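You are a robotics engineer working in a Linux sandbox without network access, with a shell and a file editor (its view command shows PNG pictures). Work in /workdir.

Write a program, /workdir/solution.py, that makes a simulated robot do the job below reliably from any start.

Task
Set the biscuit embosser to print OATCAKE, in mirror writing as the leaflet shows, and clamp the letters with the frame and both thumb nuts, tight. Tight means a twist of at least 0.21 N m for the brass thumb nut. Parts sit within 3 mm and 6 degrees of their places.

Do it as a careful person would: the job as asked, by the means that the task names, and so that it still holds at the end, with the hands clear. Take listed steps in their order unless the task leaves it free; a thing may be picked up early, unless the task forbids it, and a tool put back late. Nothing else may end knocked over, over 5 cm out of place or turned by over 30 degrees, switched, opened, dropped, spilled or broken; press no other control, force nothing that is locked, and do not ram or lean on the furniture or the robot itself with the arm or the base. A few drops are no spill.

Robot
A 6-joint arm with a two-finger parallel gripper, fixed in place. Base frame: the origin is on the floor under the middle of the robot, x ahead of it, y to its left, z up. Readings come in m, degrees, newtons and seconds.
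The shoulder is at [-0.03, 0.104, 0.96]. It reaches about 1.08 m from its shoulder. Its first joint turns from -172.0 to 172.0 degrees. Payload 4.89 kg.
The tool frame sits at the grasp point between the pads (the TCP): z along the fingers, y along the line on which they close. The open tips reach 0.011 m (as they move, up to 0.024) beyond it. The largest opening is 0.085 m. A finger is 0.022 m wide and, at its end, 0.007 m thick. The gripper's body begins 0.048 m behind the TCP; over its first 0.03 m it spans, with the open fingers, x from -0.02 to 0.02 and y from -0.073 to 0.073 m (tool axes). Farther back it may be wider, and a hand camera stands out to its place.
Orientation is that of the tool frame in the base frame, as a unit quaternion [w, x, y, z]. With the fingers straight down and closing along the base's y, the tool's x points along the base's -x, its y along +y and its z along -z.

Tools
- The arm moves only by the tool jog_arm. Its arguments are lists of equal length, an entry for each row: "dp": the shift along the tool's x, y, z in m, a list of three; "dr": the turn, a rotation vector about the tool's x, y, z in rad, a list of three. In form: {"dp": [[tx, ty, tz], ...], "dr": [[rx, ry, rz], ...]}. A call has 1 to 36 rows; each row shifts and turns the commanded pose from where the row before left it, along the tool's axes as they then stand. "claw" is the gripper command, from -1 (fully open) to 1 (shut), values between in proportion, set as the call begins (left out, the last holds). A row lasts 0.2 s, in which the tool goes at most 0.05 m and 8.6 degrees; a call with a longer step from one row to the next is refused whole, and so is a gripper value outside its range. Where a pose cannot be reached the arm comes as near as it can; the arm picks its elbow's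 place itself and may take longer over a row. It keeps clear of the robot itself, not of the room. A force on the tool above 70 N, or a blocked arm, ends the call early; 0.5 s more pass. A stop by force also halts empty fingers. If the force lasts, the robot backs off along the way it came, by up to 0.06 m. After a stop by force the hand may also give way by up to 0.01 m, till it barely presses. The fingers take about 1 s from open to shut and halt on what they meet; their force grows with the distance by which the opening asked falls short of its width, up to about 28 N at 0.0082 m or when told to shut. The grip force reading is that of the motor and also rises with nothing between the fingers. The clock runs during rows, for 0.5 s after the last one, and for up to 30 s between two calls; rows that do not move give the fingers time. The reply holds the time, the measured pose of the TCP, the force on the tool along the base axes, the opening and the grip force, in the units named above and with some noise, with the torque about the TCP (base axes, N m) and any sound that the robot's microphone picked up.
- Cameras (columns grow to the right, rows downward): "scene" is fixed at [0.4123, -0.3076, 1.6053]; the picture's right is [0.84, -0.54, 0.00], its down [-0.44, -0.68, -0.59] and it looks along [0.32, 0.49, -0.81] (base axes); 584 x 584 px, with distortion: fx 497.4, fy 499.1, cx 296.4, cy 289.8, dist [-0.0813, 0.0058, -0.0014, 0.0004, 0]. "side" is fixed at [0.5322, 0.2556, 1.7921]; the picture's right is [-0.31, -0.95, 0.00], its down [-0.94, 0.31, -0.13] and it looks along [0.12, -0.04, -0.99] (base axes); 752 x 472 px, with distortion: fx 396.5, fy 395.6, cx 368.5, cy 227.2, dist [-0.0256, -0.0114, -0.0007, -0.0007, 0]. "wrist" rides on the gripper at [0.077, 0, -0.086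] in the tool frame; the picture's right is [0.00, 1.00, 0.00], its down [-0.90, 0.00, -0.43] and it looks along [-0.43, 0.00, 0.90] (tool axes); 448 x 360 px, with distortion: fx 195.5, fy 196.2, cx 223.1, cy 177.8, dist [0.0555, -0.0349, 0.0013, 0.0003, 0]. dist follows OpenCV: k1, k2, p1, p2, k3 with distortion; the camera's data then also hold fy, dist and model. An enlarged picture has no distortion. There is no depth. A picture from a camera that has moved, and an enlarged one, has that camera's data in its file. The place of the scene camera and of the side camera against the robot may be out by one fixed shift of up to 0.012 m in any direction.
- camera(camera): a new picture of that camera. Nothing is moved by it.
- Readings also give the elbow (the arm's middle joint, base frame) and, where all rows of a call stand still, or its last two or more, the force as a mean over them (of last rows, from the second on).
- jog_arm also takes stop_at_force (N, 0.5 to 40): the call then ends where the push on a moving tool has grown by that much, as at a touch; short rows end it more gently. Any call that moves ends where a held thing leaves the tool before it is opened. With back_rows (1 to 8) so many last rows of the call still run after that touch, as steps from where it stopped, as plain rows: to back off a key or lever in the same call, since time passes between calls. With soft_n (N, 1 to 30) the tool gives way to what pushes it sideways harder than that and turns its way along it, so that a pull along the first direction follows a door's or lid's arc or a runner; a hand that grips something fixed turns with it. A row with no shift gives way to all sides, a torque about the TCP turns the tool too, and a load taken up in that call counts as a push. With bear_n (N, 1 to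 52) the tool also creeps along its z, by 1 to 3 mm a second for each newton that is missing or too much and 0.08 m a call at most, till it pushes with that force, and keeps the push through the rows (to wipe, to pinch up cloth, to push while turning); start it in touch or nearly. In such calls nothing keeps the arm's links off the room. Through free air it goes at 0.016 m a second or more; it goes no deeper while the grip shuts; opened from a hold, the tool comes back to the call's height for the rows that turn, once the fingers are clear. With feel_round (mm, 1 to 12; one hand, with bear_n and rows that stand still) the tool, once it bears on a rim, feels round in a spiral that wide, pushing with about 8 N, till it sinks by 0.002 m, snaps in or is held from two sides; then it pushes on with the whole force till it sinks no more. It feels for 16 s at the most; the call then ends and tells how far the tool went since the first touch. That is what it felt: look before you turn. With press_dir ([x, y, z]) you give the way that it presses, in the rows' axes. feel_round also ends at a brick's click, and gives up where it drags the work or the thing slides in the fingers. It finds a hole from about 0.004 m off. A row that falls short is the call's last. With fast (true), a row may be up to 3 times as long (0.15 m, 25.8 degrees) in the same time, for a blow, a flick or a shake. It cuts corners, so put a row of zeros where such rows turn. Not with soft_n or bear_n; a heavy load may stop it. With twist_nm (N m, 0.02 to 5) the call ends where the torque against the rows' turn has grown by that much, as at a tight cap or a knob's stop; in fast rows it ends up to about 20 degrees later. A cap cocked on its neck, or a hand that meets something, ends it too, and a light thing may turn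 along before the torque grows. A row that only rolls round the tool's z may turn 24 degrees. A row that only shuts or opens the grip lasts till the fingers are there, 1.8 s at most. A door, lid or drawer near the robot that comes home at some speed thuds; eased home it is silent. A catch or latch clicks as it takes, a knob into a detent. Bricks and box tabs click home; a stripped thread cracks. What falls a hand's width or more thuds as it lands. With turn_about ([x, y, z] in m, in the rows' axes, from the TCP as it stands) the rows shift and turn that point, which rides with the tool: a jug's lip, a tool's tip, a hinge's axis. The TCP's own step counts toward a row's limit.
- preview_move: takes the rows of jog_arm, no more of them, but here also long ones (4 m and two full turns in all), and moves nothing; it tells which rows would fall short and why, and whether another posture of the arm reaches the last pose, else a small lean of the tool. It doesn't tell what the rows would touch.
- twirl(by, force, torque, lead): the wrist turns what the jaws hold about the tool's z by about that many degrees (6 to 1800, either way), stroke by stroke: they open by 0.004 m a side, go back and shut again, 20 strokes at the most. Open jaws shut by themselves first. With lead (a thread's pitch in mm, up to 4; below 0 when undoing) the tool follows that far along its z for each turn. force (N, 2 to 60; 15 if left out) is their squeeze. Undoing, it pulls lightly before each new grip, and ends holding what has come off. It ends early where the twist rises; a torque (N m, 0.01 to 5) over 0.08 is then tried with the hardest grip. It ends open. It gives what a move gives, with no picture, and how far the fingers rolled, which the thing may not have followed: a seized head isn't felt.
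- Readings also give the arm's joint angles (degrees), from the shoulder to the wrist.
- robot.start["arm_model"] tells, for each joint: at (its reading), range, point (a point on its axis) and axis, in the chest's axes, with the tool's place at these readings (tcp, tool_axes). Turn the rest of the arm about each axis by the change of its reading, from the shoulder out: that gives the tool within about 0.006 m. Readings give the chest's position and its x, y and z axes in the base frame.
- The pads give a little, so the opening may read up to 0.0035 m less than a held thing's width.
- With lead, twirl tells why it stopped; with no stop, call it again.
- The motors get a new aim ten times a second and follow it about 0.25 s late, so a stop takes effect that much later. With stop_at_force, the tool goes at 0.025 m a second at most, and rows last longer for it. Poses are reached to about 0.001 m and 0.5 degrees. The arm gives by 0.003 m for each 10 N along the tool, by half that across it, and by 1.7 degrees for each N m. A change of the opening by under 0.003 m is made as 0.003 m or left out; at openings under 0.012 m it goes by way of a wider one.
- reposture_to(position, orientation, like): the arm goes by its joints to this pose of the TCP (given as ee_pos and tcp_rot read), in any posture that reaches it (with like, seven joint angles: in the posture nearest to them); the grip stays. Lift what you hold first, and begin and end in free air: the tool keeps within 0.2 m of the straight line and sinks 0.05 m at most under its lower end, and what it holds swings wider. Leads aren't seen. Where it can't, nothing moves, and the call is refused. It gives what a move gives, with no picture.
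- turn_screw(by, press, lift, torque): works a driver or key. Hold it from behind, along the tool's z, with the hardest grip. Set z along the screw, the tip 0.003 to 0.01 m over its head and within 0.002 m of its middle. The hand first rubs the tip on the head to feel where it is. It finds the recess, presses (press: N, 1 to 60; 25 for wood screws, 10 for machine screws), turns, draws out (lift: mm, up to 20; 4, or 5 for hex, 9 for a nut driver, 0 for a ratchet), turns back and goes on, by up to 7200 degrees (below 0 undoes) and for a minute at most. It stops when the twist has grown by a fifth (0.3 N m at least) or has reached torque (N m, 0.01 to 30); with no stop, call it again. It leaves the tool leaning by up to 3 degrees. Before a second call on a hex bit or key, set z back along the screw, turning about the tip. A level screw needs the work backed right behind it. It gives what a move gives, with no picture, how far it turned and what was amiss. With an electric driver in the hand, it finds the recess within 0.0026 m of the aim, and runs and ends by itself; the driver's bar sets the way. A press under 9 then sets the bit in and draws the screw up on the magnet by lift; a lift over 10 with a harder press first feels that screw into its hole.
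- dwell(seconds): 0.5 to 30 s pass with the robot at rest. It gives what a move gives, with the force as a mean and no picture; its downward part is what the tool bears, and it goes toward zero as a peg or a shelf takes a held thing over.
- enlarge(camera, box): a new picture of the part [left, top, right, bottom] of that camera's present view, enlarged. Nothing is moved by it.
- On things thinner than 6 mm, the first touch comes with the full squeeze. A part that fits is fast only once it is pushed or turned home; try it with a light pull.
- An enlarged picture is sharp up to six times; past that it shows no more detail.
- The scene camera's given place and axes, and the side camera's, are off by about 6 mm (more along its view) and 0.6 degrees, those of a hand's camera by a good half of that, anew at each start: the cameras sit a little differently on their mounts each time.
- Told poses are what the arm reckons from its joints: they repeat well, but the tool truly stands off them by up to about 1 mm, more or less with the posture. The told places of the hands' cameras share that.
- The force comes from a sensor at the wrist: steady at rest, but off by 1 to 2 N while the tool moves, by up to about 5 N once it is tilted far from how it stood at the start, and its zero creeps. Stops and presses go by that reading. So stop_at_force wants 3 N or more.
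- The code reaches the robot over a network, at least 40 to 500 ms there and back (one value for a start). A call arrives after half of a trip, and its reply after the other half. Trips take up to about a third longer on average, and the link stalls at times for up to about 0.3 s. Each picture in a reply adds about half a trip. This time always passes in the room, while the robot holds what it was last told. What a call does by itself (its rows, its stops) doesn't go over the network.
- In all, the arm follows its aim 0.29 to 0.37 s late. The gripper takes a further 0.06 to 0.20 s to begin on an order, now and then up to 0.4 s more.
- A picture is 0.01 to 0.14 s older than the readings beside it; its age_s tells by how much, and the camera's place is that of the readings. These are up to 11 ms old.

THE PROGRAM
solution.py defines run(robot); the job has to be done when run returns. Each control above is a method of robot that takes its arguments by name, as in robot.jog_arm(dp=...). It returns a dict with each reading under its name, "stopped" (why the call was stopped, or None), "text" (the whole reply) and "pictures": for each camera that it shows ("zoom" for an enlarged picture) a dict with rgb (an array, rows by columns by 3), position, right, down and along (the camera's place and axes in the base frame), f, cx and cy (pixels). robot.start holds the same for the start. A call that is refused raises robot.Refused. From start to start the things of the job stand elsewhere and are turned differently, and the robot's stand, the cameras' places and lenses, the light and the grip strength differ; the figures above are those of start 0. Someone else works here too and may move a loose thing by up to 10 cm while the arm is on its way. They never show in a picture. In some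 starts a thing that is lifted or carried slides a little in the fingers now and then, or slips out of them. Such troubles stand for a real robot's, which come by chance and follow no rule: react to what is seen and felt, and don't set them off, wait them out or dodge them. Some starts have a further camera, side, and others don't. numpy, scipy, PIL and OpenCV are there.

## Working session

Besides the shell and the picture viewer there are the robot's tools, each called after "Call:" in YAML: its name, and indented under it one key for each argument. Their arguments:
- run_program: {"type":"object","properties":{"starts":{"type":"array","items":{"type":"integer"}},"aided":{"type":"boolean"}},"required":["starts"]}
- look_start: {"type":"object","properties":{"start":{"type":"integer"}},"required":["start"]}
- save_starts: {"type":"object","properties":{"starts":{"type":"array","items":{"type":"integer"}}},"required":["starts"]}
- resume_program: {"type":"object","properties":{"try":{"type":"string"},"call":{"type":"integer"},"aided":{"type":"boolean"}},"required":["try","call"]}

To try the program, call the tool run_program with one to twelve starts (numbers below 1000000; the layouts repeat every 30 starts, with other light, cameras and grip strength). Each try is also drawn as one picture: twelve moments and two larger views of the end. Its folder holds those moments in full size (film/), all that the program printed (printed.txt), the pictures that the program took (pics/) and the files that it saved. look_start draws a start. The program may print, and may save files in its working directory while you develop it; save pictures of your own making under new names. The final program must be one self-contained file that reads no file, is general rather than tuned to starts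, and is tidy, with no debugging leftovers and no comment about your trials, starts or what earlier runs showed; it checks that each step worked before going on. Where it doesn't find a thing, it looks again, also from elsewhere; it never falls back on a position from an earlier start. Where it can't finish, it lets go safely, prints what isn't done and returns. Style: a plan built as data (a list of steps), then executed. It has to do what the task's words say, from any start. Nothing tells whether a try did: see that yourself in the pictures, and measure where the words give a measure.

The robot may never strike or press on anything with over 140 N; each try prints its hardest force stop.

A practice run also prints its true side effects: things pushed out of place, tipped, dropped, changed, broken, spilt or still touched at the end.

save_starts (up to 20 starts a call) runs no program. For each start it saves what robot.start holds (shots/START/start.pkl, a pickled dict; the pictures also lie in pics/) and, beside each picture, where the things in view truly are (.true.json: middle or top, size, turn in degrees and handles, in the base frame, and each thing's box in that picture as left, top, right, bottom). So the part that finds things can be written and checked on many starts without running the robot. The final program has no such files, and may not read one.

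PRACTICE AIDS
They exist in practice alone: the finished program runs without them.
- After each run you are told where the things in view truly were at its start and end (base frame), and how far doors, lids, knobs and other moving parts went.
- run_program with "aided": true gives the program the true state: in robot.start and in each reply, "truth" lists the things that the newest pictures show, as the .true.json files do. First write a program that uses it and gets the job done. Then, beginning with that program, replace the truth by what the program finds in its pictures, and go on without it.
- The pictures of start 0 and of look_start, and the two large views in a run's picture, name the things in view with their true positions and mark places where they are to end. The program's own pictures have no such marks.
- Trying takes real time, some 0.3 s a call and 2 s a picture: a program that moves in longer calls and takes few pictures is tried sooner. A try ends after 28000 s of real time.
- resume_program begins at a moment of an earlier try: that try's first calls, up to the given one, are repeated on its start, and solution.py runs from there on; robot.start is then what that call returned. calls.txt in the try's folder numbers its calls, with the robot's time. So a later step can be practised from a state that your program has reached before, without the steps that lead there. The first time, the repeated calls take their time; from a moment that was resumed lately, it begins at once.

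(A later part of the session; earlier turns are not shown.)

```bash
cd /workdir; cat src/p0_head.py src/p1_shapes.py src/p2_vision.py
```

```text
"""Sets the biscuit embosser to print OATCAKE and clamps the letters.

The wrist camera is calibrated on the spot, and every part is measured by
fitting its known shape to enlarged pictures.  The job is the list of steps
that make_plan() builds; each step is checked before the next one begins.
Lengths are in metres and angles in radians unless a name says otherwise.
"""
from collections import Counter
from dataclasses import dataclass
from functools import lru_cache
from itertools import combinations, islice, product

import cv2
import numpy as np
from scipy.spatial.transform import Rotation

MM = 1e-3
DEG = np.pi / 180
X, Y, Z = np.eye(3)


class Trouble(Exception):
    """An action did not work out; the step may be tried again."""


# ---------------------------------------------------------------- poses

def turn(vector):
    """The 4x4 pose that only turns, by a rotation vector."""
    pose = np.eye(4)
    pose[:3, :3] = cv2.Rodrigues(np.asarray(vector, float))[0]
    return pose


def shift(vector):
    """The 4x4 pose that only shifts."""
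    pose = np.eye(4)
    pose[:3, 3] = vector
    return pose


def with_x(pose, other):
    """The pose, spun about its z till its x axis is as near to the other's as can be."""
    return pose @ turn(Z * yaw_of(inverse(pose) @ other))


def level_pose(origin, yaw):
    return shift(origin) @ turn(Z * yaw)


def inverse(pose):
    result = np.eye(4)
    result[:3, :3] = pose[:3, :3].T
    result[:3, 3] = -pose[:3, :3].T @ pose[:3, 3]
    return result


def apply(pose, points):
    return np.asarray(points) @ pose[:3, :3].T + pose[:3, 3]


def unit(vectors):
    vectors = np.asarray(vectors, float)
    return vectors / np.maximum(np.linalg.norm(vectors, axis=-1, keepdims=True), 1e-12)


def rotation_vector(pose):
    return Rotation.from_matrix(pose[:3, :3]).as_rotvec()


def gap(a, b):
    """Distance and angle between two poses."""
    step = inverse(a) @ b
    return np.linalg.norm(step[:3, 3]), np.linalg.norm(rotation_vector(step))


def between(a, b, share):
    """The pose that lies this share of the straight way from a to b."""
    step = inverse(a) @ b
    return a @ shift(share * step[:3, 3]) @ turn(share * rotation_vector(step))


def yaw_of(pose):
    return np.arctan2(pose[1, 0], pose[0, 0])


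def tilt_of(pose):
    return np.arccos(np.clip(pose[2, 2], -1, 1))


def heading(angle):
    return np.array([np.cos(angle), np.sin(angle), 0.0])


# ---------------------------------------------------------------- shapes

WHITE, RED, STEEL, GREEN, BRASS, BLUE, HOLE, BLACK = range(8)


class Shape:
    """A rigid body of convex prisms: (outline, bottom, top, colour), in mm."""

    def __init__(self, prisms, spacing=1.5, bevel=0.0):
        self.prisms, self.bevel = prisms, bevel * MM
        normals, offsets, self.first_face, corners, edges = [], [], [], [], []
        for outline, low, high, colour in prisms:
            outline, low, high, count = np.asarray(outline, float) * MM, low * MM, high * MM, len(outline)
            under = np.column_stack([outline, np.full(count, low)])
            over = np.column_stack([outline, np.full(count, high)])
            sides = unit(np.cross(np.roll(under, -1, 0) - under, Z))
            self.first_face.append(len(offsets))
            normals += [*sides, Z, -Z]
            offsets += [*np.sum(sides * under, 1), high, -low]
            corners += [*under, *over]
            for i in range(count):
                j = (i + 1) % count
                edges += [(over[i], over[j], sides[i], Z, colour),
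                          (under[i], under[j], sides[i], -Z, colour),
                          (under[j], over[j], sides[i], sides[j], colour)]
        self.normals, self.offsets, self.corners = np.array(normals), np.array(offsets), np.array(corners)
        self.colours = np.array([prism[3] for prism in prisms])
        self.corner_colours = np.repeat(self.colours, [2 * len(prism[0]) for prism in prisms])
        self.middle = (self.corners.min(0) + self.corners.max(0)) / 2
        self.radius = np.linalg.norm(self.corners - self.middle, axis=1).max()
        self._sample_edges(edges, spacing * MM)

    def _sample_edges(self, edges, spacing):
        rows = []
        for number, (start, end, left, right, colour) in enumerate(edges):
            length = np.linalg.norm(end - start)
            if length < 0.3 * MM:
                continue
            count = max(1, round(length / spacing))
            for share in (np.arange(count) + 0.5) / count:
                rows.append([*(start + share * (end - start)), *((end - start) / length),
                             *left, *right, colour, number])
        rows = np.array(rows)
        self.edge_points, self.edge_ways = rows[:, 0:3], rows[:, 3:6]
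        self.edge_faces = rows[:, 6:9], rows[:, 9:12]
        self.edge_colours, self.edge_numbers = rows[:, 12].astype(int), rows[:, 13].astype(int)

    def distance(self, points):
        """A lower bound on each point's distance from the body; below 0 inside."""
        beyond = points @ self.normals.T - self.offsets
        return np.maximum.reduceat(beyond, self.first_face, axis=1).min(1)

    def cast(self, origin, rays):
        """Range (inf for a miss), colour and face normal where each ray first hits."""
        slope = rays @ self.normals.T
        slope[np.abs(slope) < 1e-9] = 1e-9
        crossing = (self.offsets - self.normals @ origin) / slope
        entering = np.where(slope < 0, crossing, -np.inf)
        enters = np.maximum.reduceat(entering, self.first_face, axis=1)
        leaves = np.minimum.reduceat(np.where(slope > 0, crossing, np.inf), self.first_face, axis=1)
        enters[(enters > leaves) | (enters < 0)] = np.inf
        ranges = enters.min(1)
        return ranges, self.colours[enters.argmin(1)], self.normals[(entering == ranges[:, None]).argmax(1)]


def box(xs, ys, zs, colour):
    (x0, x1), (y0, y1) = sorted(xs), sorted(ys)
    return [(x0, y0), (x1, y0), (x1, y1), (x0, y1)], min(zs), max(zs), colour


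def disc(x, radius, zs, colour, sides=16):
    angles = np.arange(sides) * 2 * np.pi / sides
    return np.column_stack([x + radius * np.cos(angles), radius * np.sin(angles)]), *zs, colour


def stroke(start, end):
    """One raised bar of a letter."""
    way = unit(np.subtract(end, start))
    side = 1.4 * np.array([-way[1], way[0]])
    start, end = start - 0.75 * way, end + 0.75 * way
    return [start - side, end - side, end + side, start + side], 28, 31, RED


# The mirrored letters as lines on a block's face, in mm, with y towards the letter's top.
GLYPHS = {
    "O": [[(-3.1, 9.1), (3.1, 9.1), (6.9, 4.5), (6.9, -4.5), (3.1, -9.1), (-3.1, -9.1), (-6.9, -4.5),
           (-6.9, 4.5), (-3.1, 9.1)]],
    "A": [[(-6.9, -9.1), (0, 9.1), (6.9, -9.1)], [(-4.4, -3.2), (4.4, -3.2)]],
    "T": [[(-7, 9.1), (7, 9.1)], [(0, 9.1), (0, -9.1)]],
    "C": [[(-6.9, 5.2), (-3.3, 9.1), (3.3, 9.1), (6.9, 4.5), (6.9, -4.5), (3.3, -9.1), (-3.3, -9.1),
           (-6.9, -5.2)]],
    "K": [[(6.2, 9.1), (6.2, -9.1)], [(6.2, -1.5), (-6.3, 9.1)], [(1.7, 2.8), (-6.9, -9.1)]],
    "E": [[(-6.3, 9.1), (6.2, 9.1), (6.2, -9.1), (-6.3, -9.1)], [(6.2, 0), (-3.6, 0)]],
    "L": [[(5.5, 9.1), (5.5, -9.1), (-6.3, -9.1)]],
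    "R": [[(6.2, -9.1), (6.2, 9.1), (-3.5, 9.1), (-6.2, 6.2), (-6.2, 2.3), (-3.6, 0), (6.2, 0)],
          [(-0.4, 0), (-6.6, -9.1)]],
}
POCKET_PITCH, POCKET_FLOOR, POCKET_RIM = 26.0, 12.0, 20.0
STUD_X, STUD_TOP = 112.0, 48.0
FOOT_HEIGHT, BLOCK_HEIGHT, FRAME_THICKNESS, NUT_HEIGHT = 10.0, 31.0, 6.0, 16.0
BOARD = 390.0, 170.0, 10.0    # half length, half width, thickness
REST_Y, REST_HEIGHT = -110.0, 14.0    # the frame's rests on the board
WORD = "OATCAKE"
PARTS = [*WORD, "frame", "nut", "nut"]


def block_prisms(lines):
    body = [box((-11, 11), (-18, 18), (0, FOOT_HEIGHT), WHITE), box((-11, 11), (-13, 13), (FOOT_HEIGHT, 28), WHITE)]
    return body + [stroke(*pair) for line in lines for pair in zip(line, line[1:])]


def bed_prisms():
    walls = POCKET_FLOOR, POCKET_RIM
    prisms = [box((-130, 130), (-30, 30), (0, POCKET_FLOOR), STEEL)]
    for sign in (-1, 1):
        prisms += [box((-130, 130), (sign * 18.8, sign * 30), walls, STEEL),
                   box((sign * 89.6, sign * 130), (-18.8, 18.8), walls, STEEL),
                   disc(sign * STUD_X, 4, (POCKET_RIM, STUD_TOP), STEEL)]
    for x in (np.arange(6) - 2.5) * POCKET_PITCH:
        prisms.append(box((x - 1.4, x + 1.4), (-18.8, 18.8), walls, STEEL))
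    return prisms


def frame_prisms():
    prisms = []
    for sign in (-1, 1):
        prisms += [box((-92, 92), (sign * 14, sign * 26), (0, FRAME_THICKNESS), GREEN),
                   box((sign * 92, sign * 128), (-26, 26), (0, FRAME_THICKNESS), GREEN),
                   disc(sign * STUD_X, 5, (FRAME_THICKNESS, FRAME_THICKNESS + 0.02), HOLE)]
    return prisms


SHAPES = {letter: Shape(block_prisms(lines), 1.0, 0.5) for letter, lines in GLYPHS.items()}
SHAPES.update(
    blank=Shape(block_prisms([]), 1.0, 0.5),
    bed=Shape(bed_prisms(), 2.0, 0.5),
    frame=Shape(frame_prisms(), 2.0, 0.3),
    nut=Shape([disc(0, 15.08, (5, NUT_HEIGHT), BRASS, 12), disc(0, 8, (0, 5), BRASS),
               disc(0, 4.3, (NUT_HEIGHT, NUT_HEIGHT + 0.02), HOLE), disc(0, 4.3, (-0.02, 0), HOLE)], 1.0),
    stud=Shape([disc(0, 4, (-18, 0), STEEL)], 1.0, 0.8),
    lump=Shape([disc(0, 24, (0, 34), WHITE, 8)], 5.0),
    rests=Shape([box((x - 6, x + 6), (REST_Y - 36, REST_Y + 36), (0, REST_HEIGHT), BLUE) for x in (-100, 100)], 4.0),
    board=Shape([box((-BOARD[0], BOARD[0]), (-BOARD[1], BOARD[1]), (-BOARD[2], 0), BLUE)], 8.0, 2.0),
    table=Shape([box((-900, 900), (-600, 600), (-100, -BOARD[2]), WHITE),
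                 box((-900, -560), (-600, 600), (-100, 90), WHITE),
                 box((560, 900), (-600, 600), (-100, 90), WHITE)], 200.0),
    leaflet=Shape([box((-250, 250), (0, 120), (-20, 345), WHITE)], 20.0))


@dataclass(eq=False)
class Thing:
    """A body and its pose in the base frame.  Every part's origin is under its middle."""
    kind: str
    pose: np.ndarray
    seat: np.ndarray = None    # its pose on the bed, once it is fitted
    twist: float = 0.0         # how tight a nut has been turned, in N m

    @property
    def shape(self):
        return SHAPES[self.kind]

    @property
    def body(self):
        return self.shape, self.pose

    @property
    def middle(self):
        return apply(self.pose, self.shape.middle)

    @property
    def corners(self):
        return apply(self.pose, self.shape.corners)


def tip_reach(opening):
    """How far the finger tips stand beyond the TCP; the fingers swing on links."""
    return np.sqrt(0.0571 ** 2 - (opening / 2 - 0.0049) ** 2) - 0.0325


@lru_cache(maxsize=None)
def hand_shape(opening_mm):
    """The gripper and its camera in the tool frame."""
    half, tip = opening_mm / 2, tip_reach(opening_mm * MM) / MM
    prisms = [box((-20, 20), (-42, 42), (-100, -48), BLACK), disc(0, 42, (-190, -95), BLACK, 8),
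              box((64, 90), (-14, 14), (-105, -80), BLACK), box((38, 101), (-14, 14), (-130, -92), BLACK),
              box((-56, -20), (-22, 22), (-130, -84), BLACK)]
    for sign in (-1, 1):
        prisms += [box((-11, 11), (sign * half, sign * (half + 7)), (tip - 38, tip), BLACK),
                   box((-8, 8), (sign * (half + 7), sign * (half + 14)), (tip - 38, tip - 4), BLACK),
                   box((-18, 18), (sign * half, sign * (half + 35)), (tip - 62, tip - 38), BLACK),
                   box((-20, 20), (sign * 20, sign * 73), (-105, tip - 62), BLACK)]
    return Shape(prisms, 5.0)


# ---------------------------------------------------------------- pictures

class Lens:
    """What is known about a camera beyond what its pictures tell."""

    def __init__(self):
        self.mount = np.eye(4)
        self.gains = np.ones(3, np.float32)

    def balance(self, view):
        """Takes the pale table top, which fills much of a wide view, as grey."""
        pixels = view.rgb.reshape(-1, 3)
        brightness = pixels.sum(1)
        low, high = np.percentile(brightness, (60, 85))
        self.gains = np.float32(190 / np.median(pixels[(brightness >= low) & (brightness <= high)], axis=0))


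def camera_pose(picture):
    pose = shift(picture["position"])
    axes = np.column_stack([picture[axis] for axis in ("right", "down", "along")])
    pose[:3, :3] = Rotation.from_matrix(axes).as_matrix()
    return pose


class View:
    """An enlarged picture, its camera's reckoned pose, and the hand (shape, pose) that was in its way."""

    def __init__(self, picture, told, lens, hand):
        self.told, self.lens, self.hand = told, lens, [hand]
        self.f, self.centre = picture["f"], np.array([picture["cx"], picture["cy"]])
        self.rgb = cv2.GaussianBlur(np.asarray(picture["rgb"], np.float32), (0, 0), 0.8)
        self.size = np.array(self.rgb.shape[1::-1])

    @property
    def pose(self):
        return self.told @ self.lens.mount

    @property
    def origin(self):
        return self.pose[:3, 3]

    def project(self, points):
        local = apply(inverse(self.pose), points)
        return self.centre + self.f * local[..., :2] / np.maximum(local[..., 2:], 1e-6)

    def rays(self, pixels):
        flat = (np.asarray(pixels, float) - self.centre) / self.f
        return unit(np.concatenate([flat, np.ones_like(flat[..., :1])], -1) @ self.pose[:3, :3].T)

    def on_level(self, pixels, z):
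        rays = self.rays(pixels)
        return self.origin + rays * (z - self.origin[2]) / rays[..., 2:]

    def pixel_size(self, points):
        return apply(inverse(self.pose), points)[..., 2] / self.f

    def inside(self, pixels, margin=0):
        return np.all((pixels >= margin) & (pixels <= self.size - 1 - margin), axis=-1)

    def shows(self, points, margin=0):
        """Which of the points lie in the picture and not behind the hand."""
        points = np.atleast_2d(points)
        ranges = cast(self.hand, self.origin, unit(points - self.origin))[0]
        return self.inside(self.project(points), margin) & (ranges > np.linalg.norm(points - self.origin, axis=1))

    def mask(self, colour):
        r, g, b = np.moveaxis(self.rgb * self.lens.gains + 4, -1, 0)
        warm, yellow = r / g, g / b
        return {RED: (warm > 1.42) & (yellow < 1.35) & (r > g + 15),
                BRASS: (yellow > 1.42) & (warm > 1.0) & (warm < 1.8) & (g > b + 10),
                GREEN: (warm < 0.82) & (yellow > 1.03),
                BLUE: (warm < 0.9) & (yellow < 0.9)}[colour]

    def covered(self, clouds, margin):
        """The pixels within the hulls of the point clouds, or within a margin (m) round them."""
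        mask = np.zeros(self.rgb.shape[:2], np.uint8)
        for points in clouds:
            if len(points) and self.pixel_size(points).min() > 0.02 / self.f:
                hull = cv2.convexHull(np.int32(np.round(self.project(points))))
                cv2.fillConvexPoly(mask, hull, 1)
                cv2.polylines(mask, [hull], True, 1, 1 + int(2 * margin / self.pixel_size(points).mean()))
        return mask > 0


def sample(image, pixels):
    """The image at fractional pixels, given as a grid (rows, columns, 2)."""
    return cv2.remap(np.asarray(image, np.float32), np.asarray(pixels, np.float32), None, cv2.INTER_LINEAR)


def cast(bodies, origin, rays):
    """Range, colour and normal of each ray's first hit among bodies (shape, pose)."""
    ranges, colours, normals = np.full(len(rays), np.inf), np.full(len(rays), -1), np.zeros((len(rays), 3))
    for shape, pose in bodies:
        towards = apply(pose, shape.middle) - origin
        near = np.nonzero(np.linalg.norm(np.cross(rays, towards), axis=1) < shape.radius)[0]
        if len(near):
            hit, colour, normal = shape.cast(apply(inverse(pose), origin), rays[near] @ pose[:3, :3])
            first = hit < ranges[near]
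            near = near[first]
            ranges[near], colours[near], normals[near] = hit[first], colour[first], normal[first] @ pose[:3, :3].T
    return ranges, colours, normals


# ---------------------------------------------------------------- fitting a shape to pictures

# The mix of r, g and b that rises on entering a patch of each colour.
COLOUR_STEP = {RED: (0.9, -0.9, 0.0), GREEN: (-0.5, 1.5, -1.0)}


class Outline:
    """The points on a body's edges that one view ought to show."""

    def __init__(self, view, shape, pose, others):
        self.view = view
        points = apply(pose, shape.edge_points)
        pixel = np.median(view.pixel_size(points))
        rays = unit(points - view.origin)
        across = np.cross(rays, shape.edge_ways @ pose[:3, :3].T)
        kept = np.nonzero(view.inside(view.project(points), 4) & (np.linalg.norm(across, axis=1) > 0.3))[0]
        hidden = cast([(shape, pose), *others, *view.hand], view.origin, rays[kept])[0]
        kept = kept[hidden > np.linalg.norm(points[kept] - view.origin, axis=1) - 0.15 * MM]
        points, across, own = points[kept], unit(across[kept]), shape.edge_colours[kept]

        step = across * max(0.4 * MM, 1.5 * pixel)
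        (range_a, colour_a, normal_a), (range_b, colour_b, normal_b) = (
            cast([(shape, pose)], view.origin, unit(points + sign * step - view.origin)) for sign in (1, -1))
        border = (colour_a != colour_b) & ((colour_a == own) | (colour_b == own))
        jump = np.abs(np.minimum(range_a, 9) - np.minimum(range_b, 9)) > 4 * MM
        fold = (colour_a == own) & (colour_b == own) & (jump | (np.sum(normal_a * normal_b, 1) < 0.7))
        coloured = np.isin(own, list(COLOUR_STEP))
        useful = (border & ((own != WHITE) | ((colour_a != RED) & (colour_b != RED)))) | (fold & ~coloured)
        for sign in (4, -4):
            beside = unit(points + sign * step - view.origin)
            useful &= cast(view.hand, view.origin, beside)[0] > np.linalg.norm(points - view.origin, axis=1)

        local = across @ pose[:3, :3]
        left, right = (faces[kept] for faces in shape.edge_faces)
        outward = local * np.sign(np.sum(local * (left + right), 1))[:, None]
        grazing = (np.sum(outward * left, 1) > 0) & (np.sum(outward * right, 1) > 0)
        rounding = np.where(grazing[:, None], outward, unit(left + right)) - (left + right)
        rounding[np.sum(left * right, 1) > 0.5] = 0
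        self.points = (shape.edge_points[kept] + shape.bevel * rounding)[useful]
        self.across = (local * np.where(colour_b == own, -1, 1)[:, None])[useful]
        self.colours, self.numbers = own[useful], shape.edge_numbers[kept][useful]
        self.weights = np.where(coloured, 1.0, np.where(border, 0.6, 0.25))[useful]

    def search(self, pose, reach, slip=(0, 0)):
        """Looks across each edge, up to reach (m) to either side, for the step that shows it."""
        view, points = self.view, apply(pose, self.points)
        pixels = view.project(points)
        self.normals = unit(view.project(points + 1e-4 * self.across @ pose[:3, :3].T) - pixels)
        pixels = pixels + slip
        span = max(2.5, reach / np.median(view.pixel_size(points)))
        offsets = np.linspace(-span, span, 2 * int(min(span * 1.5, 30)) + 1)
        lines = pixels[:, None] + offsets[:, None] * self.normals[:, None]
        step = max(0.75, offsets[1] - offsets[0]) * self.normals[:, None]
        rise = (sample(view.rgb, lines + step) - sample(view.rgb, lines - step)) * view.lens.gains
        smooth, count = rise.copy(), np.ones(len(rise))
        for by in (-1, 1):
            same = np.roll(self.numbers, by) == self.numbers
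            smooth[same] += np.roll(rise, by, 0)[same]
            count += same
        smooth /= count[:, None, None]
        strength = np.linalg.norm(smooth, axis=2) / 1.7
        for colour, mix in COLOUR_STEP.items():
            strength[self.colours == colour] = np.maximum(smooth[self.colours == colour] @ np.float32(mix), 0)
        strength[~view.inside(lines, 2)] = 0
        peaks = (strength[:, 1:-1] >= strength[:, :-2]) & (strength[:, 1:-1] > strength[:, 2:])
        appeal = peaks * np.sqrt(strength[:, 1:-1]) * np.exp(-(offsets[1:-1] / span) ** 2)
        best, rows = appeal.argmax(1) + 1, np.arange(len(points))
        before, top, after = (strength[rows, best + i] for i in (-1, 0, 1))
        vertex = np.clip(0.5 * (before - after) / np.minimum(before - 2 * top + after, -1e-6), -0.5, 0.5)
        self.found = pixels + (offsets[best] + vertex * (offsets[1] - offsets[0]))[:, None] * self.normals
        light = np.clip((sample(view.rgb, lines) * view.lens.gains).max((1, 2)) / 110, 0.4, 1)
        self.trust = (appeal.max(1) > 0) * np.clip((top / light - 2.0) / 6.0, 0, 1)

    def residuals(self, pose, slip=(0, 0)):
        """Misfit in pixels, and its slopes for a twist of the body and of the camera."""
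        view, points = self.view, apply(pose, self.points)
        local = apply(inverse(view.pose), points)
        misfit = np.sum((view.project(points) + slip - self.found) * self.normals, 1)
        depth = -np.sum(self.normals * local[:, :2], 1) / local[:, 2]
        slope = np.column_stack([self.normals, depth]) * view.f / local[:, 2:]
        in_body = slope @ view.pose[:3, :3].T @ pose[:3, :3]
        return (misfit, np.hstack([in_body, np.cross(self.points, in_body)]),
                -np.hstack([slope, np.cross(local, slope)]))


# How far a fit may stray from its guess: shifts along, then turns about, the body's x, y and z.
FREE = (0.02, 0.02, 0.02, 0.5, 0.5, 0.5)
LEVEL = (0.02, 0.02, 0.02, 1e-6, 1e-6, 0.5)
SLIDING = (0.02, 0.02, 1e-7, 1e-6, 1e-6, 0.5)
MOUNT_PLAY = (3 * MM,) * 3 + (0.5 * DEG,) * 3
POSE_SCATTER = 0.15 * MM


def twist_of(pose):
    return np.concatenate([pose[:3, 3], rotation_vector(pose)])


def fit(shape, guess, views, others=(), play=FREE, reaches=(3, 1.5, 0.8, 0.5), calibrate=False):
    """Moves a shape onto its edges in the views, searching as far as each of reaches (mm) in turn.

    Returns the pose and the share of its edges that were found there.  With
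    calibrate, the mount of the views' camera is fitted as well.
    """
    pose, lens, slips = guess.copy(), views[0].lens, np.zeros((len(views), 2))
    scatter = [POSE_SCATTER / view.pixel_size(apply(guess, shape.middle)) for view in views]
    stiffness = np.concatenate([play, MOUNT_PLAY if calibrate else [1e-9] * 6, np.repeat(scatter, 2)]) ** -2.0
    outlines = []
    for stage, reach in enumerate(reaches):
        if stage == 0 or reaches[stage - 1] > 1:
            outlines = [(i, Outline(view, shape, pose, others)) for i, view in enumerate(views)]
            outlines = [(i, outline) for i, outline in outlines if len(outline.points) >= 8]
        if not outlines:
            return guess, 0.0
        for _ in range(2):
            for i, outline in outlines:
                outline.search(pose, reach * MM, slips[i])
            for _ in range(3):
                strayed = np.concatenate([twist_of(inverse(guess) @ pose), twist_of(lens.mount) * calibrate,
                                          slips.ravel()])
                normal, pull = np.diag(stiffness), stiffness * strayed
                for i, outline in outlines:
                    misfit, body, camera = outline.residuals(pose, slips[i])
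                    slopes = np.zeros((len(misfit), len(stiffness)))
                    slopes[:, :12] = np.hstack([body, camera])
                    slopes[:, 12 + 2 * i:14 + 2 * i] = outline.normals
                    scale = max(0.7, 0.3 * reach * MM / POSE_SCATTER * scatter[i])
                    weights = outline.weights * outline.trust / (1 + (misfit / scale) ** 2) / scale ** 2 / 4
                    normal += slopes.T @ (slopes * weights[:, None])
                    pull += slopes.T @ (weights * misfit)
                size = np.sqrt(np.diag(normal))
                step = -np.linalg.solve(normal / np.outer(size, size), pull / size) / size
                pose = pose @ shift(step[:3]) @ turn(step[3:6])
                if calibrate:
                    lens.mount = lens.mount @ shift(step[6:9]) @ turn(step[9:12])
                slips += step[12:].reshape(-1, 2)
    found = total = 0.0
    for i, outline in outlines:
        allowed = max(1.0, 0.3 * MM / POSE_SCATTER * scatter[i])
        close = np.abs(outline.residuals(pose, slips[i])[0]) < allowed
        found += np.sum(outline.weights * outline.trust * close)
        total += np.sum(outline.weights)
    return pose, found / total
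```

```bash
cd /workdir; cat src/p3_arm.py src/p4_find.py src/p5_bench.py
```

```text
# ---------------------------------------------------------------- the arm

FINGERS_DOWN = np.diag([-1.0, 1.0, -1.0, 1.0])
STILL = np.eye(4)
WIDEST = 0.085
SIGHT = 12 * DEG    # from the tool's axis to the middle of the camera's free view


def tool_pose(reply):
    pose = shift(reply["ee_pos"])
    pose[:3, :3] = Rotation.from_quat(np.roll(reply["tcp_rot"], -1)).as_matrix()
    return pose


class Linkage:
    """The arm's geometry: a turret, two links in an upright plane and an offset wrist."""

    def __init__(self, start):
        model = start["arm_model"]
        points, side = np.array(model["point"]) + start["chest position"], np.array(model["axis"][1])
        self.shoulder = points[0]
        self.links = [np.linalg.norm(np.cross(points[i] - points[j], side)) for i, j in ((3, 1), (4, 3))]
        self.offset = (points[5] - points[0]) @ side
        self.knuckle = (points[5] - points[6]) @ model["axis"][5]
        self.hand = (points[6] - points[5]) @ model["axis"][6] + np.linalg.norm(
            np.add(model["tcp"], start["chest position"]) - points[6])
        self.roll_limit = (model["range"][6][1] - 6) * DEG

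    def solve(self, pose):
        """The turret's angle, the last joint's angle, the reach to spare and the wrist's three centres."""
        last = apply(pose, -self.hand * Z)
        out = last - self.shoulder
        turret = np.arctan2(out[1], out[0]) - np.arcsin(self.offset / max(np.hypot(*out[:2]), self.offset))
        side = heading(turret + np.pi / 2)
        axis = unit(np.cross(side, pose[:3, 2]))
        middle = last + self.knuckle * axis
        first = middle - self.offset * side
        roll = np.arctan2(np.cross(axis, pose[:3, 0]) @ pose[:3, 2], axis @ pose[:3, 0])
        return turret, roll, sum(self.links) - np.linalg.norm(first - self.shoulder), np.array([first, middle, last])

    def reaches(self, pose, spare=0.006, roll_spare=0.0):
        _, roll, left, _ = self.solve(pose)
        return left > spare and abs(roll) < self.roll_limit - roll_spare

    def outward(self, point):
        return unit((point - self.shoulder) * (1, 1, 0))

    def split(self, pose):
        """A tool orientation as a lean (rotation vector) and a yaw that the last joint can unwind to."""
        lean = np.cross(-Z, pose[:3, 2])
        lean = unit(lean) * np.arctan2(np.linalg.norm(lean), -pose[2, 2])
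        yaw = yaw_of(turn(-lean) @ pose @ FINGERS_DOWN)
        turret, roll, _, _ = self.solve(pose)
        return lean, yaw + 2 * np.pi * np.round((turret - roll - yaw) / (2 * np.pi))

    def swing(self, start, end, share):
        """A pose on the way from start to end that keeps within the last joint's range."""
        (lean_a, yaw_a), (lean_b, yaw_b) = self.split(start), self.split(end)
        return (shift(start[:3, 3] + share * (end[:3, 3] - start[:3, 3])) @ turn(lean_a + share * (lean_b - lean_a))
                @ turn(Z * (yaw_a + share * (yaw_b - yaw_a))) @ FINGERS_DOWN)


class Arm:
    """Turns poses into rows of jog_arm and takes the wrist camera's pictures."""

    def __init__(self, robot):
        self.robot, self.linkage, self.lens = robot, Linkage(robot.start), Lens()
        self.read(robot.start)
        self.aim = self.pose
        picture = robot.start["pictures"]["wrist"]
        self.camera = inverse(self.pose) @ camera_pose(picture)
        self.f, self.centre = picture["f"], np.array([picture["cx"], picture["cy"]])
        self.picture_size = np.array(picture["rgb"].shape[1::-1])

    def read(self, reply):
        self.pose, self.opening, self.grip_force = tool_pose(reply), reply["gripper_width"], reply["gripper_force"]
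        self.force, self.torque = np.array(reply["wrist_force"]), np.array(reply["ft_torque"])
        return reply

    def rows(self, steps, **options):
        """Runs rows given as relative poses; returns why they ended early, if they did."""
        for first in range(0, len(steps), 36):
            dp, dr = np.hsplit(np.array([twist_of(step) for step in steps[first:first + 36]]), 2)
            reply = self.read(self.robot.jog_arm(dp=dp.tolist(), dr=dr.tolist(), **options))
            if reply["stopped"] or "bear_n" in options:
                self.aim = self.pose
                return reply["stopped"]
            for row in zip(dp, dr):
                self.aim = self.aim @ shift(row[0]) @ turn(row[1])
        return None

    def move(self, *poses, stride=0.04, rest=False, **options):
        """Goes through the poses in straight lines.  After a rest, in free air, the next move starts afresh."""
        way = [self.aim]
        for pose in poses:
            start = way[-1]
            distance, angle = gap(start, pose)
            count = int(max(distance / stride, angle / (8 * DEG))) + 1
            way += [between(start, pose, (i + 1) / count) for i in range(count)]
        stopped = self.rows([inverse(a) @ b for a, b in zip(way, way[1:])] + [STILL] * 2 * rest, **options)
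        if rest and not stopped:
            self.aim = self.pose
        return stopped

    def settle(self, pose):
        """Goes to a pose in free air and corrects what the arm's play leaves over."""
        for _ in range(3):
            self.move(pose, rest=True)
            distance, angle = gap(self.pose, pose)
            if distance < 0.35 * MM and angle < 0.2 * DEG:
                return

    def roll(self, angle, pace, **options):
        """Gives the fingers time for their order, then rolls about the tool's axis by pace for each row."""
        count = int(abs(angle) / pace) + 1
        return self.rows([STILL] + [turn(Z * angle / count)] * count, **options)

    def set_opening(self, opening):
        self.rows([STILL], claw=claw_for(opening))

    def look(self, points=None):
        """An enlarged picture of the points, or else of all that the wrist camera sees."""
        low, size = np.zeros(2), self.picture_size
        if points is not None:
            local = apply(inverse(self.pose @ self.camera @ self.lens.mount), points)
            pixels = np.clip(self.centre + self.f * local[:, :2] / np.maximum(local[:, 2:], 0.01), 0, size)
            span = size * np.clip((np.ptp(pixels, axis=0) / size).max(), 1 / 6, 1)
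            low, size = np.clip((pixels.min(0) + pixels.max(0) - span) / 2, 0, size - span), span
        edges = [int(round(edge)) for edge in (*low, *(low + size))]
        picture = self.robot.enlarge(camera="wrist", box=edges)["pictures"]["zoom"]
        # The picture's own place may be out by a shift; the TCP's is the one that the fingers go by.
        told = camera_pose(picture)
        told[:3, 3] = self.pose[:3, 3] - told[:3, :3] @ inverse(self.camera)[:3, 3]
        return View(picture, told, self.lens, (hand_shape(round(self.opening / MM)), self.pose))

    def viewpoint(self, point, ray, distance, yaw):
        """The tool pose from which the camera sees the point along the ray, clear of the fingers."""
        tool = turn(Z * yaw) @ FINGERS_DOWN
        sight = tool[:3, :3] @ [-np.sin(SIGHT), 0, np.cos(SIGHT)]
        tool = turn(unit(np.cross(sight, ray)) * np.arccos(np.clip(sight @ ray, -1, 1))) @ tool
        return shift(point - distance * ray - (tool @ self.camera)[:3, 3]) @ tool


def claw_for(opening):
    return float(np.clip(1 - 2 * opening / WIDEST, -1, 1))


# ---------------------------------------------------------------- finding things

MAP_CELL = 2 * MM


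def patches(mask, least, bridge=0):
    """The pixels (column, row) of each patch of the mask, largest first; small gaps are bridged."""
    grown = cv2.dilate(mask.astype(np.uint8), np.ones((2 * bridge + 1,) * 2, np.uint8))
    labels = cv2.connectedComponents(grown)[1] * mask
    sizes = np.bincount(labels.ravel())[1:]
    return [np.argwhere(labels == i + 1)[:, ::-1] for i in np.argsort(-sizes) if sizes[i] >= least]


def oblong(points):
    """Pose, length and width of the least rectangle round level points; its x points to the right."""
    middle, sides, angle = cv2.minAreaRect(np.float32(points[:, :2] / MM))
    yaw = angle * DEG + (np.pi / 2 if sides[1] > sides[0] else 0)
    return level_pose([middle[0] * MM, middle[1] * MM, points[0, 2]], yaw % np.pi - np.pi), max(sides), min(sides)


def find_board(view):
    """The board's known size tells its height."""
    for pixels in patches(view.mask(BLUE), 1500):
        if not view.inside(pixels, 2).all():
            continue
        _, length, width = oblong(view.on_level(pixels, view.origin[2] - 1))
        if abs(width / length * BOARD[0] / BOARD[1] - 1) < 0.15:
            guess = oblong(view.on_level(pixels, view.origin[2] - 2 * BOARD[0] / length))[0]
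            pose, score = fit(SHAPES["board"], guess, [view], play=LEVEL, reaches=(12, 6, 3))
            if score > 0.4:
                return pose
    return None


def top_view(views, masks, board, height):
    """A map of the masks at a height over the board, and each of its cells in the board's frame."""
    steps = np.arange(-260, 260) * MAP_CELL
    cells = np.stack([*np.meshgrid(steps, steps), np.full((len(steps),) * 2, height)], -1)
    pixels = [view.project(apply(board, cells)) for view in views]
    seen = sum(view.inside(where) for view, where in zip(views, pixels))
    return sum(sample(mask, where) for mask, where in zip(masks, pixels)) / np.maximum(seen, 1), cells


def find_frame(views, board):
    green, cells = top_view(views, [view.mask(GREEN) for view in views], board, 0.018)
    near = (abs(cells[..., 0]) < (BOARD[0] + 60) * MM) & (cells[..., 1] < BOARD[1] * MM)
    for patch in patches((green > 0.4) & near, 500, 3):
        guess, length, width = oblong(apply(board, cells[patch[:, 1], patch[:, 0]]))
        if abs(length - 256) < 30 and width < 80:
            return guess @ shift(-Z * FRAME_THICKNESS * MM)
    return None


def find_bed(views, board):
    """The bed is where a bar of its size covers most of what is neither board nor frame."""
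    other, cells = top_view(views, [~(view.mask(BLUE) | view.mask(GREEN)) for view in views], board, 0.018)
    other[(abs(cells[..., :2]) > (np.array(BOARD[:2]) - 5) * MM).any(-1)] = 0
    best, found = 0.5, None
    for angle in np.arange(-90, 90, 1.5) * DEG:
        points = apply(turn(Z * angle), cells)
        cover = sample(other, (points - cells[0, 0])[..., :2] / MAP_CELL)
        merit = 2 * cv2.blur(cover, (130, 30)) - 1.25 * cv2.blur(cover, (140, 42))
        if merit.max() > best:
            best, found = merit.max(), board @ level_pose(points.reshape(-1, 3)[merit.argmax()] * (1, 1, 0), angle)
    return found


# A nut's flats may stand at any angle, and the bed's many parallel edges are easily taken for one another.
FIRST_TRIES = {"nut": [turn(Z * angle * DEG) for angle in (0, 10, 20)],
               "bed": [shift(np.array(by) * MM) for by in (0 * X, -3 * X, 3 * X, -2 * Y, 2 * Y)]}


def fit_thing(kind, guess, views, others, play, reaches=(3, 1.5, 0.8, 0.5)):
    """As fit(), but the best of a few tries where one could mislead."""
    return max((fit(SHAPES[kind], guess @ step, views, others, play, reaches)
                for step in FIRST_TRIES.get(kind, [np.eye(4)])), key=lambda result: result[1])


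def orientations(tilts, spins):
    """Rotations whose z axes spread evenly over the tilts, each spun about its z (all in degrees)."""
    poses = [turn(heading(side) * tilt * DEG) for tilt in tilts
             for side in np.linspace(0, 2 * np.pi, max(1, round(22 * np.sin(tilt * DEG))), endpoint=False)]
    return np.array([pose @ turn(Z * spin * DEG) for pose in poses for spin in spins])


def into_outlines(corners, rotations, sightings, ground=None):
    """Shifts each rotation of the corners so that their hull fills the sighted patches (view, pixels).

    Returns the poses and their misfits.  With a ground, the origins lie on that level.
    """
    normals, offsets = [], []
    for (view, pixels), angle in product(sightings, np.arange(12) * np.pi / 6):
        way = heading(angle)[:2]
        extreme = pixels[(pixels @ way).argmax()] + 0.5 * way
        normals.append(unit(np.cross(*view.rays([extreme + (-way[1], way[0]), extreme]))))
        offsets.append(normals[-1] @ view.origin)
    normals = np.array(normals)
    room = offsets - (normals @ rotations[:, :3, :3] @ corners.T).max(2)
    poses = rotations.copy()
    if ground is None:
        poses[:, :3, 3] = room @ np.linalg.pinv(normals).T
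    else:
        poses[:, :2, 3] = (room - ground * normals[:, 2]) @ np.linalg.pinv(normals[:, :2]).T
        poses[:, 2, 3] = ground
    return poses, np.abs(room - poses[:, :3, 3] @ normals.T).mean(1)


def likeness(letter, poses, sightings):
    """For each pose, how well the letter's strokes agree with the red in the views."""
    face = np.array(list(product(np.linspace(-9, 9, 13), np.linspace(-12, 12, 17), [29.5]))) * MM
    ink = (SHAPES[letter].distance(face) < 0.3 * MM).astype(float)
    points = face @ np.swapaxes(poses[:, :3, :3], 1, 2) + poses[:, None, :3, 3]
    total = 0
    for view, _ in sightings:
        red = sample(view.mask(RED), view.project(points))
        facing = np.sum(unit(view.origin - poses[:, :3, 3]) * poses[:, :3, 2], 1) > 0.15
        total += facing * (red @ (ink - ink.mean())) / (red.std(1) + 0.05) / (ink.std() * len(ink))
    return total / len(sightings)


def guesses_for(colour, sightings, ground):
    """The likeliest (kind, pose) for patches of a colour: upright on the ground, or else in any pose."""
    tilts = [0] if ground is not None else range(0, 181, 15)
    if colour == RED:
        rotations = orientations([tilt for tilt in tilts if tilt < 130], range(0, 360, 10))
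        sightings, ranked = sorted(sightings, key=lambda sighting: -len(sighting[1]))[:2], []
        for letter in GLYPHS:
            poses = into_outlines(SHAPES[letter].corners[16:], rotations, sightings, ground)[0]
            merit = likeness(letter, poses, sightings)
            ranked += [(merit[i], letter, poses[i]) for i in np.argsort(-merit)[:1 if len(tilts) == 1 else 3]]
        return [entry[1:] for entry in sorted(ranked, key=lambda entry: -entry[0])[:3 if len(tilts) == 1 else 8]]
    kind, spins = ("nut", [0]) if colour == BRASS else ("blank", range(0, 180, 15))
    subsets = [sightings] if len(sightings) < 3 else combinations(sightings, len(sightings) - 1)
    guesses = []
    for subset in subsets:
        poses, misfit = into_outlines(SHAPES[kind].corners, orientations(tilts, spins), subset, ground)
        guesses += [(misfit[i], kind, poses[i]) for i in np.argsort(misfit)[:3]]
    return [entry[1:] for entry in sorted(guesses, key=lambda entry: entry[0])[:6]]


def identify(colour, sightings, views, others, ground=None):
    """The thing that best explains the sighted patches, and its score."""
    play = FREE if ground is None else SLIDING
    results = [(kind, *fit_thing(kind, guess, views, others, play))
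               for kind, guess in guesses_for(colour, sightings, ground)]
    kind, pose, score = max(results, key=lambda result: result[2])
    return Thing(kind, pose), score


# ---------------------------------------------------------------- the bench and what is in the way

CRUISE = 0.060    # above the board, clear of the studs and the nuts on them
FRAME_SEAT = shift(Z * (POCKET_FLOOR + FOOT_HEIGHT) * MM)


def pocket_seat(place):
    """The seat of the word's letter at that place; the word runs from right to left."""
    return shift(np.array([((len(WORD) - 1) / 2 - place) * POCKET_PITCH, 0, POCKET_FLOOR]) * MM)


def nut_seat(side):
    return FRAME_SEAT @ shift(np.array([side * STUD_X, 0, FRAME_THICKNESS]) * MM)


def spins_of(kind):
    """The turns about its z that leave a part looking the same."""
    return [turn(Z * angle * DEG) for angle in range(0, 360, {"nut": 15, "frame": 180, "O": 180}.get(kind, 360))]


def separation(a, b, enough=0.02):
    """The distance between two bodies (shape, pose), as far as it is under enough."""
    least = enough
    for (shape, pose), (other, other_pose) in ((a, b), (b, a)):
        points = apply(inverse(other_pose) @ pose, shape.edge_points)
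        points = points[((points > other.corners.min(0) - enough) & (points < other.corners.max(0) + enough)).all(1)]
        if len(points):
            least = min(least, other.distance(points).min())
    return least


def lowest(bodies):
    return min(apply(pose, shape.corners)[:, 2].min() for shape, pose in bodies)


def square(point, half):
    return point + np.array(list(product((-half, half), (-half, half), [0])))


class Bench:
    """The board, the things on and round it, and the room that they leave."""

    def __init__(self, board, linkage):
        self.board, self.linkage, self.things = Thing("board", board), linkage, []

    @property
    def level(self):
        return self.board.pose[2, 3]

    @property
    def fixtures(self):
        """The leaflet leans back from the board's far edge."""
        board = self.board.pose
        leaflet = board @ shift(Y * BOARD[1] * MM) @ turn(-X * 37 * DEG)
        return [self.board, Thing("table", board), Thing("rests", board), Thing("leaflet", leaflet)]

    @property
    def bed(self):
        return self.one("bed")

    def one(self, kind):
        return next((thing for thing in self.things if thing.kind == kind), None)

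    def fitted(self, kinds=PARTS):
        return [thing for thing in self.things if thing.seat is not None and thing.kind in kinds]

    def loose_parts(self):
        return [thing for thing in self.things if thing.seat is None and thing.kind in PARTS + ["blank"]]

    def at_seat(self, kind, seat):
        return next((thing for thing in self.fitted([kind]) if np.hypot(*(thing.seat - seat)[:2, 3]) < 0.01), None)

    def adopt(self, thing):
        """Counts a part as fitted if it lies on a seat of its own, or is a nut on a stud."""
        pose = inverse(self.bed.pose) @ thing.pose
        if thing.kind == "nut":
            seat = nut_seat(np.sign(pose[0, 3]))
            aside, rise = np.hypot(*(pose - seat)[:2, 3]), pose[2, 3] - seat[2, 3]
            if aside < 5 * MM and -4 * MM < rise < STUD_TOP * MM - seat[2, 3] and tilt_of(pose) < 15 * DEG:
                thing.seat = shift(Z * rise) @ seat
            return
        seats = [pocket_seat(place) for place, letter in enumerate(WORD) if letter == thing.kind]
        for seat, spin in product([FRAME_SEAT] if thing.kind == "frame" else seats, spins_of(thing.kind)):
            if np.abs(apply(pose - seat @ spin, thing.shape.corners)).max() < 3.5 * MM:
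                thing.seat = seat @ spin

    def assembly(self):
        """The bed with the letters and the frame that are fitted on it as one shape, and the bodies round it."""
        parts, prisms = self.fitted([*WORD, "frame"]), list(self.bed.shape.prisms)
        for part in parts:
            turned, offset = part.seat[:2, :2].T, part.seat[:3, 3] / MM
            prisms += [(outline @ turned + offset[:2], low + offset[2], high + offset[2], colour)
                       for outline, low, high, colour in part.shape.prisms]
        return Shape(prisms, 2.0, 0.5), self.bodies(self.bed, *parts)

    def missing(self):
        """The kinds of things that the job needs and that have not been found; a blank may be any letter."""
        found = Counter(thing.kind for thing in self.things)
        lacking = list((Counter(PARTS + ["bed"]) - found).elements())
        letters = [kind for kind in lacking if kind in GLYPHS]
        return [kind for kind in lacking if kind not in GLYPHS] + letters[found["blank"]:]

    def bodies(self, *left_out):
        return [thing.body for thing in self.things if thing not in left_out]

    def put_bed(self, pose):
        self.bed.pose = pose
        for thing in self.fitted():
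            thing.pose = pose @ thing.seat

    def inset(self, points):
        """How far inside the board's edge the points lie."""
        return (np.multiply(BOARD[:2], MM) - abs(apply(inverse(self.board.pose), points)[..., :2])).min(-1)

    def ground_at(self, point):
        return self.level - (BOARD[2] * MM if self.inset(point) < 0 else 0)

    def in_work_area(self, point):
        """On the table round the board, but not on the leaflet with its printed parts."""
        x, y, _ = apply(inverse(self.board.pose), point) / MM
        return abs(x) < BOARD[0] + 110 and -BOARD[1] - 170 < y < BOARD[1] + (0 if abs(x) < 240 else 100)

    def room(self, body, *left_out):
        """The body's distance from the nearest thing or fixture."""
        middle = apply(body[1], body[0].middle)
        return min((separation(body, other.body) for other in self.things + self.fixtures if other not in left_out
                    and np.linalg.norm(other.middle - middle) < body[0].radius + other.shape.radius + 0.02),
                   default=0.02)

    def hand_room(self, tool, opening, *left_out):
        """As room(), for the hand; nothing where the arm cannot reach or its wrist would be in the way."""
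        if not self.linkage.reaches(tool):
            return -1.0
        wrist = self.linkage.solve(tool)[3]
        if wrist[:, 2].min() < self.level + 0.10 or any(
                other.shape.distance(apply(inverse(other.pose), wrist)).min() < 0.085 for other in self.fixtures):
            return -1.0
        return self.room((hand_shape(round(opening / MM)), tool), *left_out)

    def free_spots(self, thing, kept_clear=()):
        """Places on the board within easy reach and with room all round, the nearest to the thing first."""
        spots = apply(self.board.pose, list(product(np.arange(-0.36, 0.37, 0.02), np.arange(-0.14, 0.15, 0.02), [0])))
        spots = spots[np.linalg.norm((spots - self.linkage.shoulder)[:, :2], axis=1) < sum(self.linkage.links) + 0.03]
        for shape, pose in [*self.bodies(thing), *kept_clear, (SHAPES["rests"], self.board.pose)]:
            spots = spots[shape.distance(apply(inverse(pose), spots + 0.01 * Z)) > 0.045]
        return spots[np.argsort(np.linalg.norm(spots - thing.middle, axis=1))]
```

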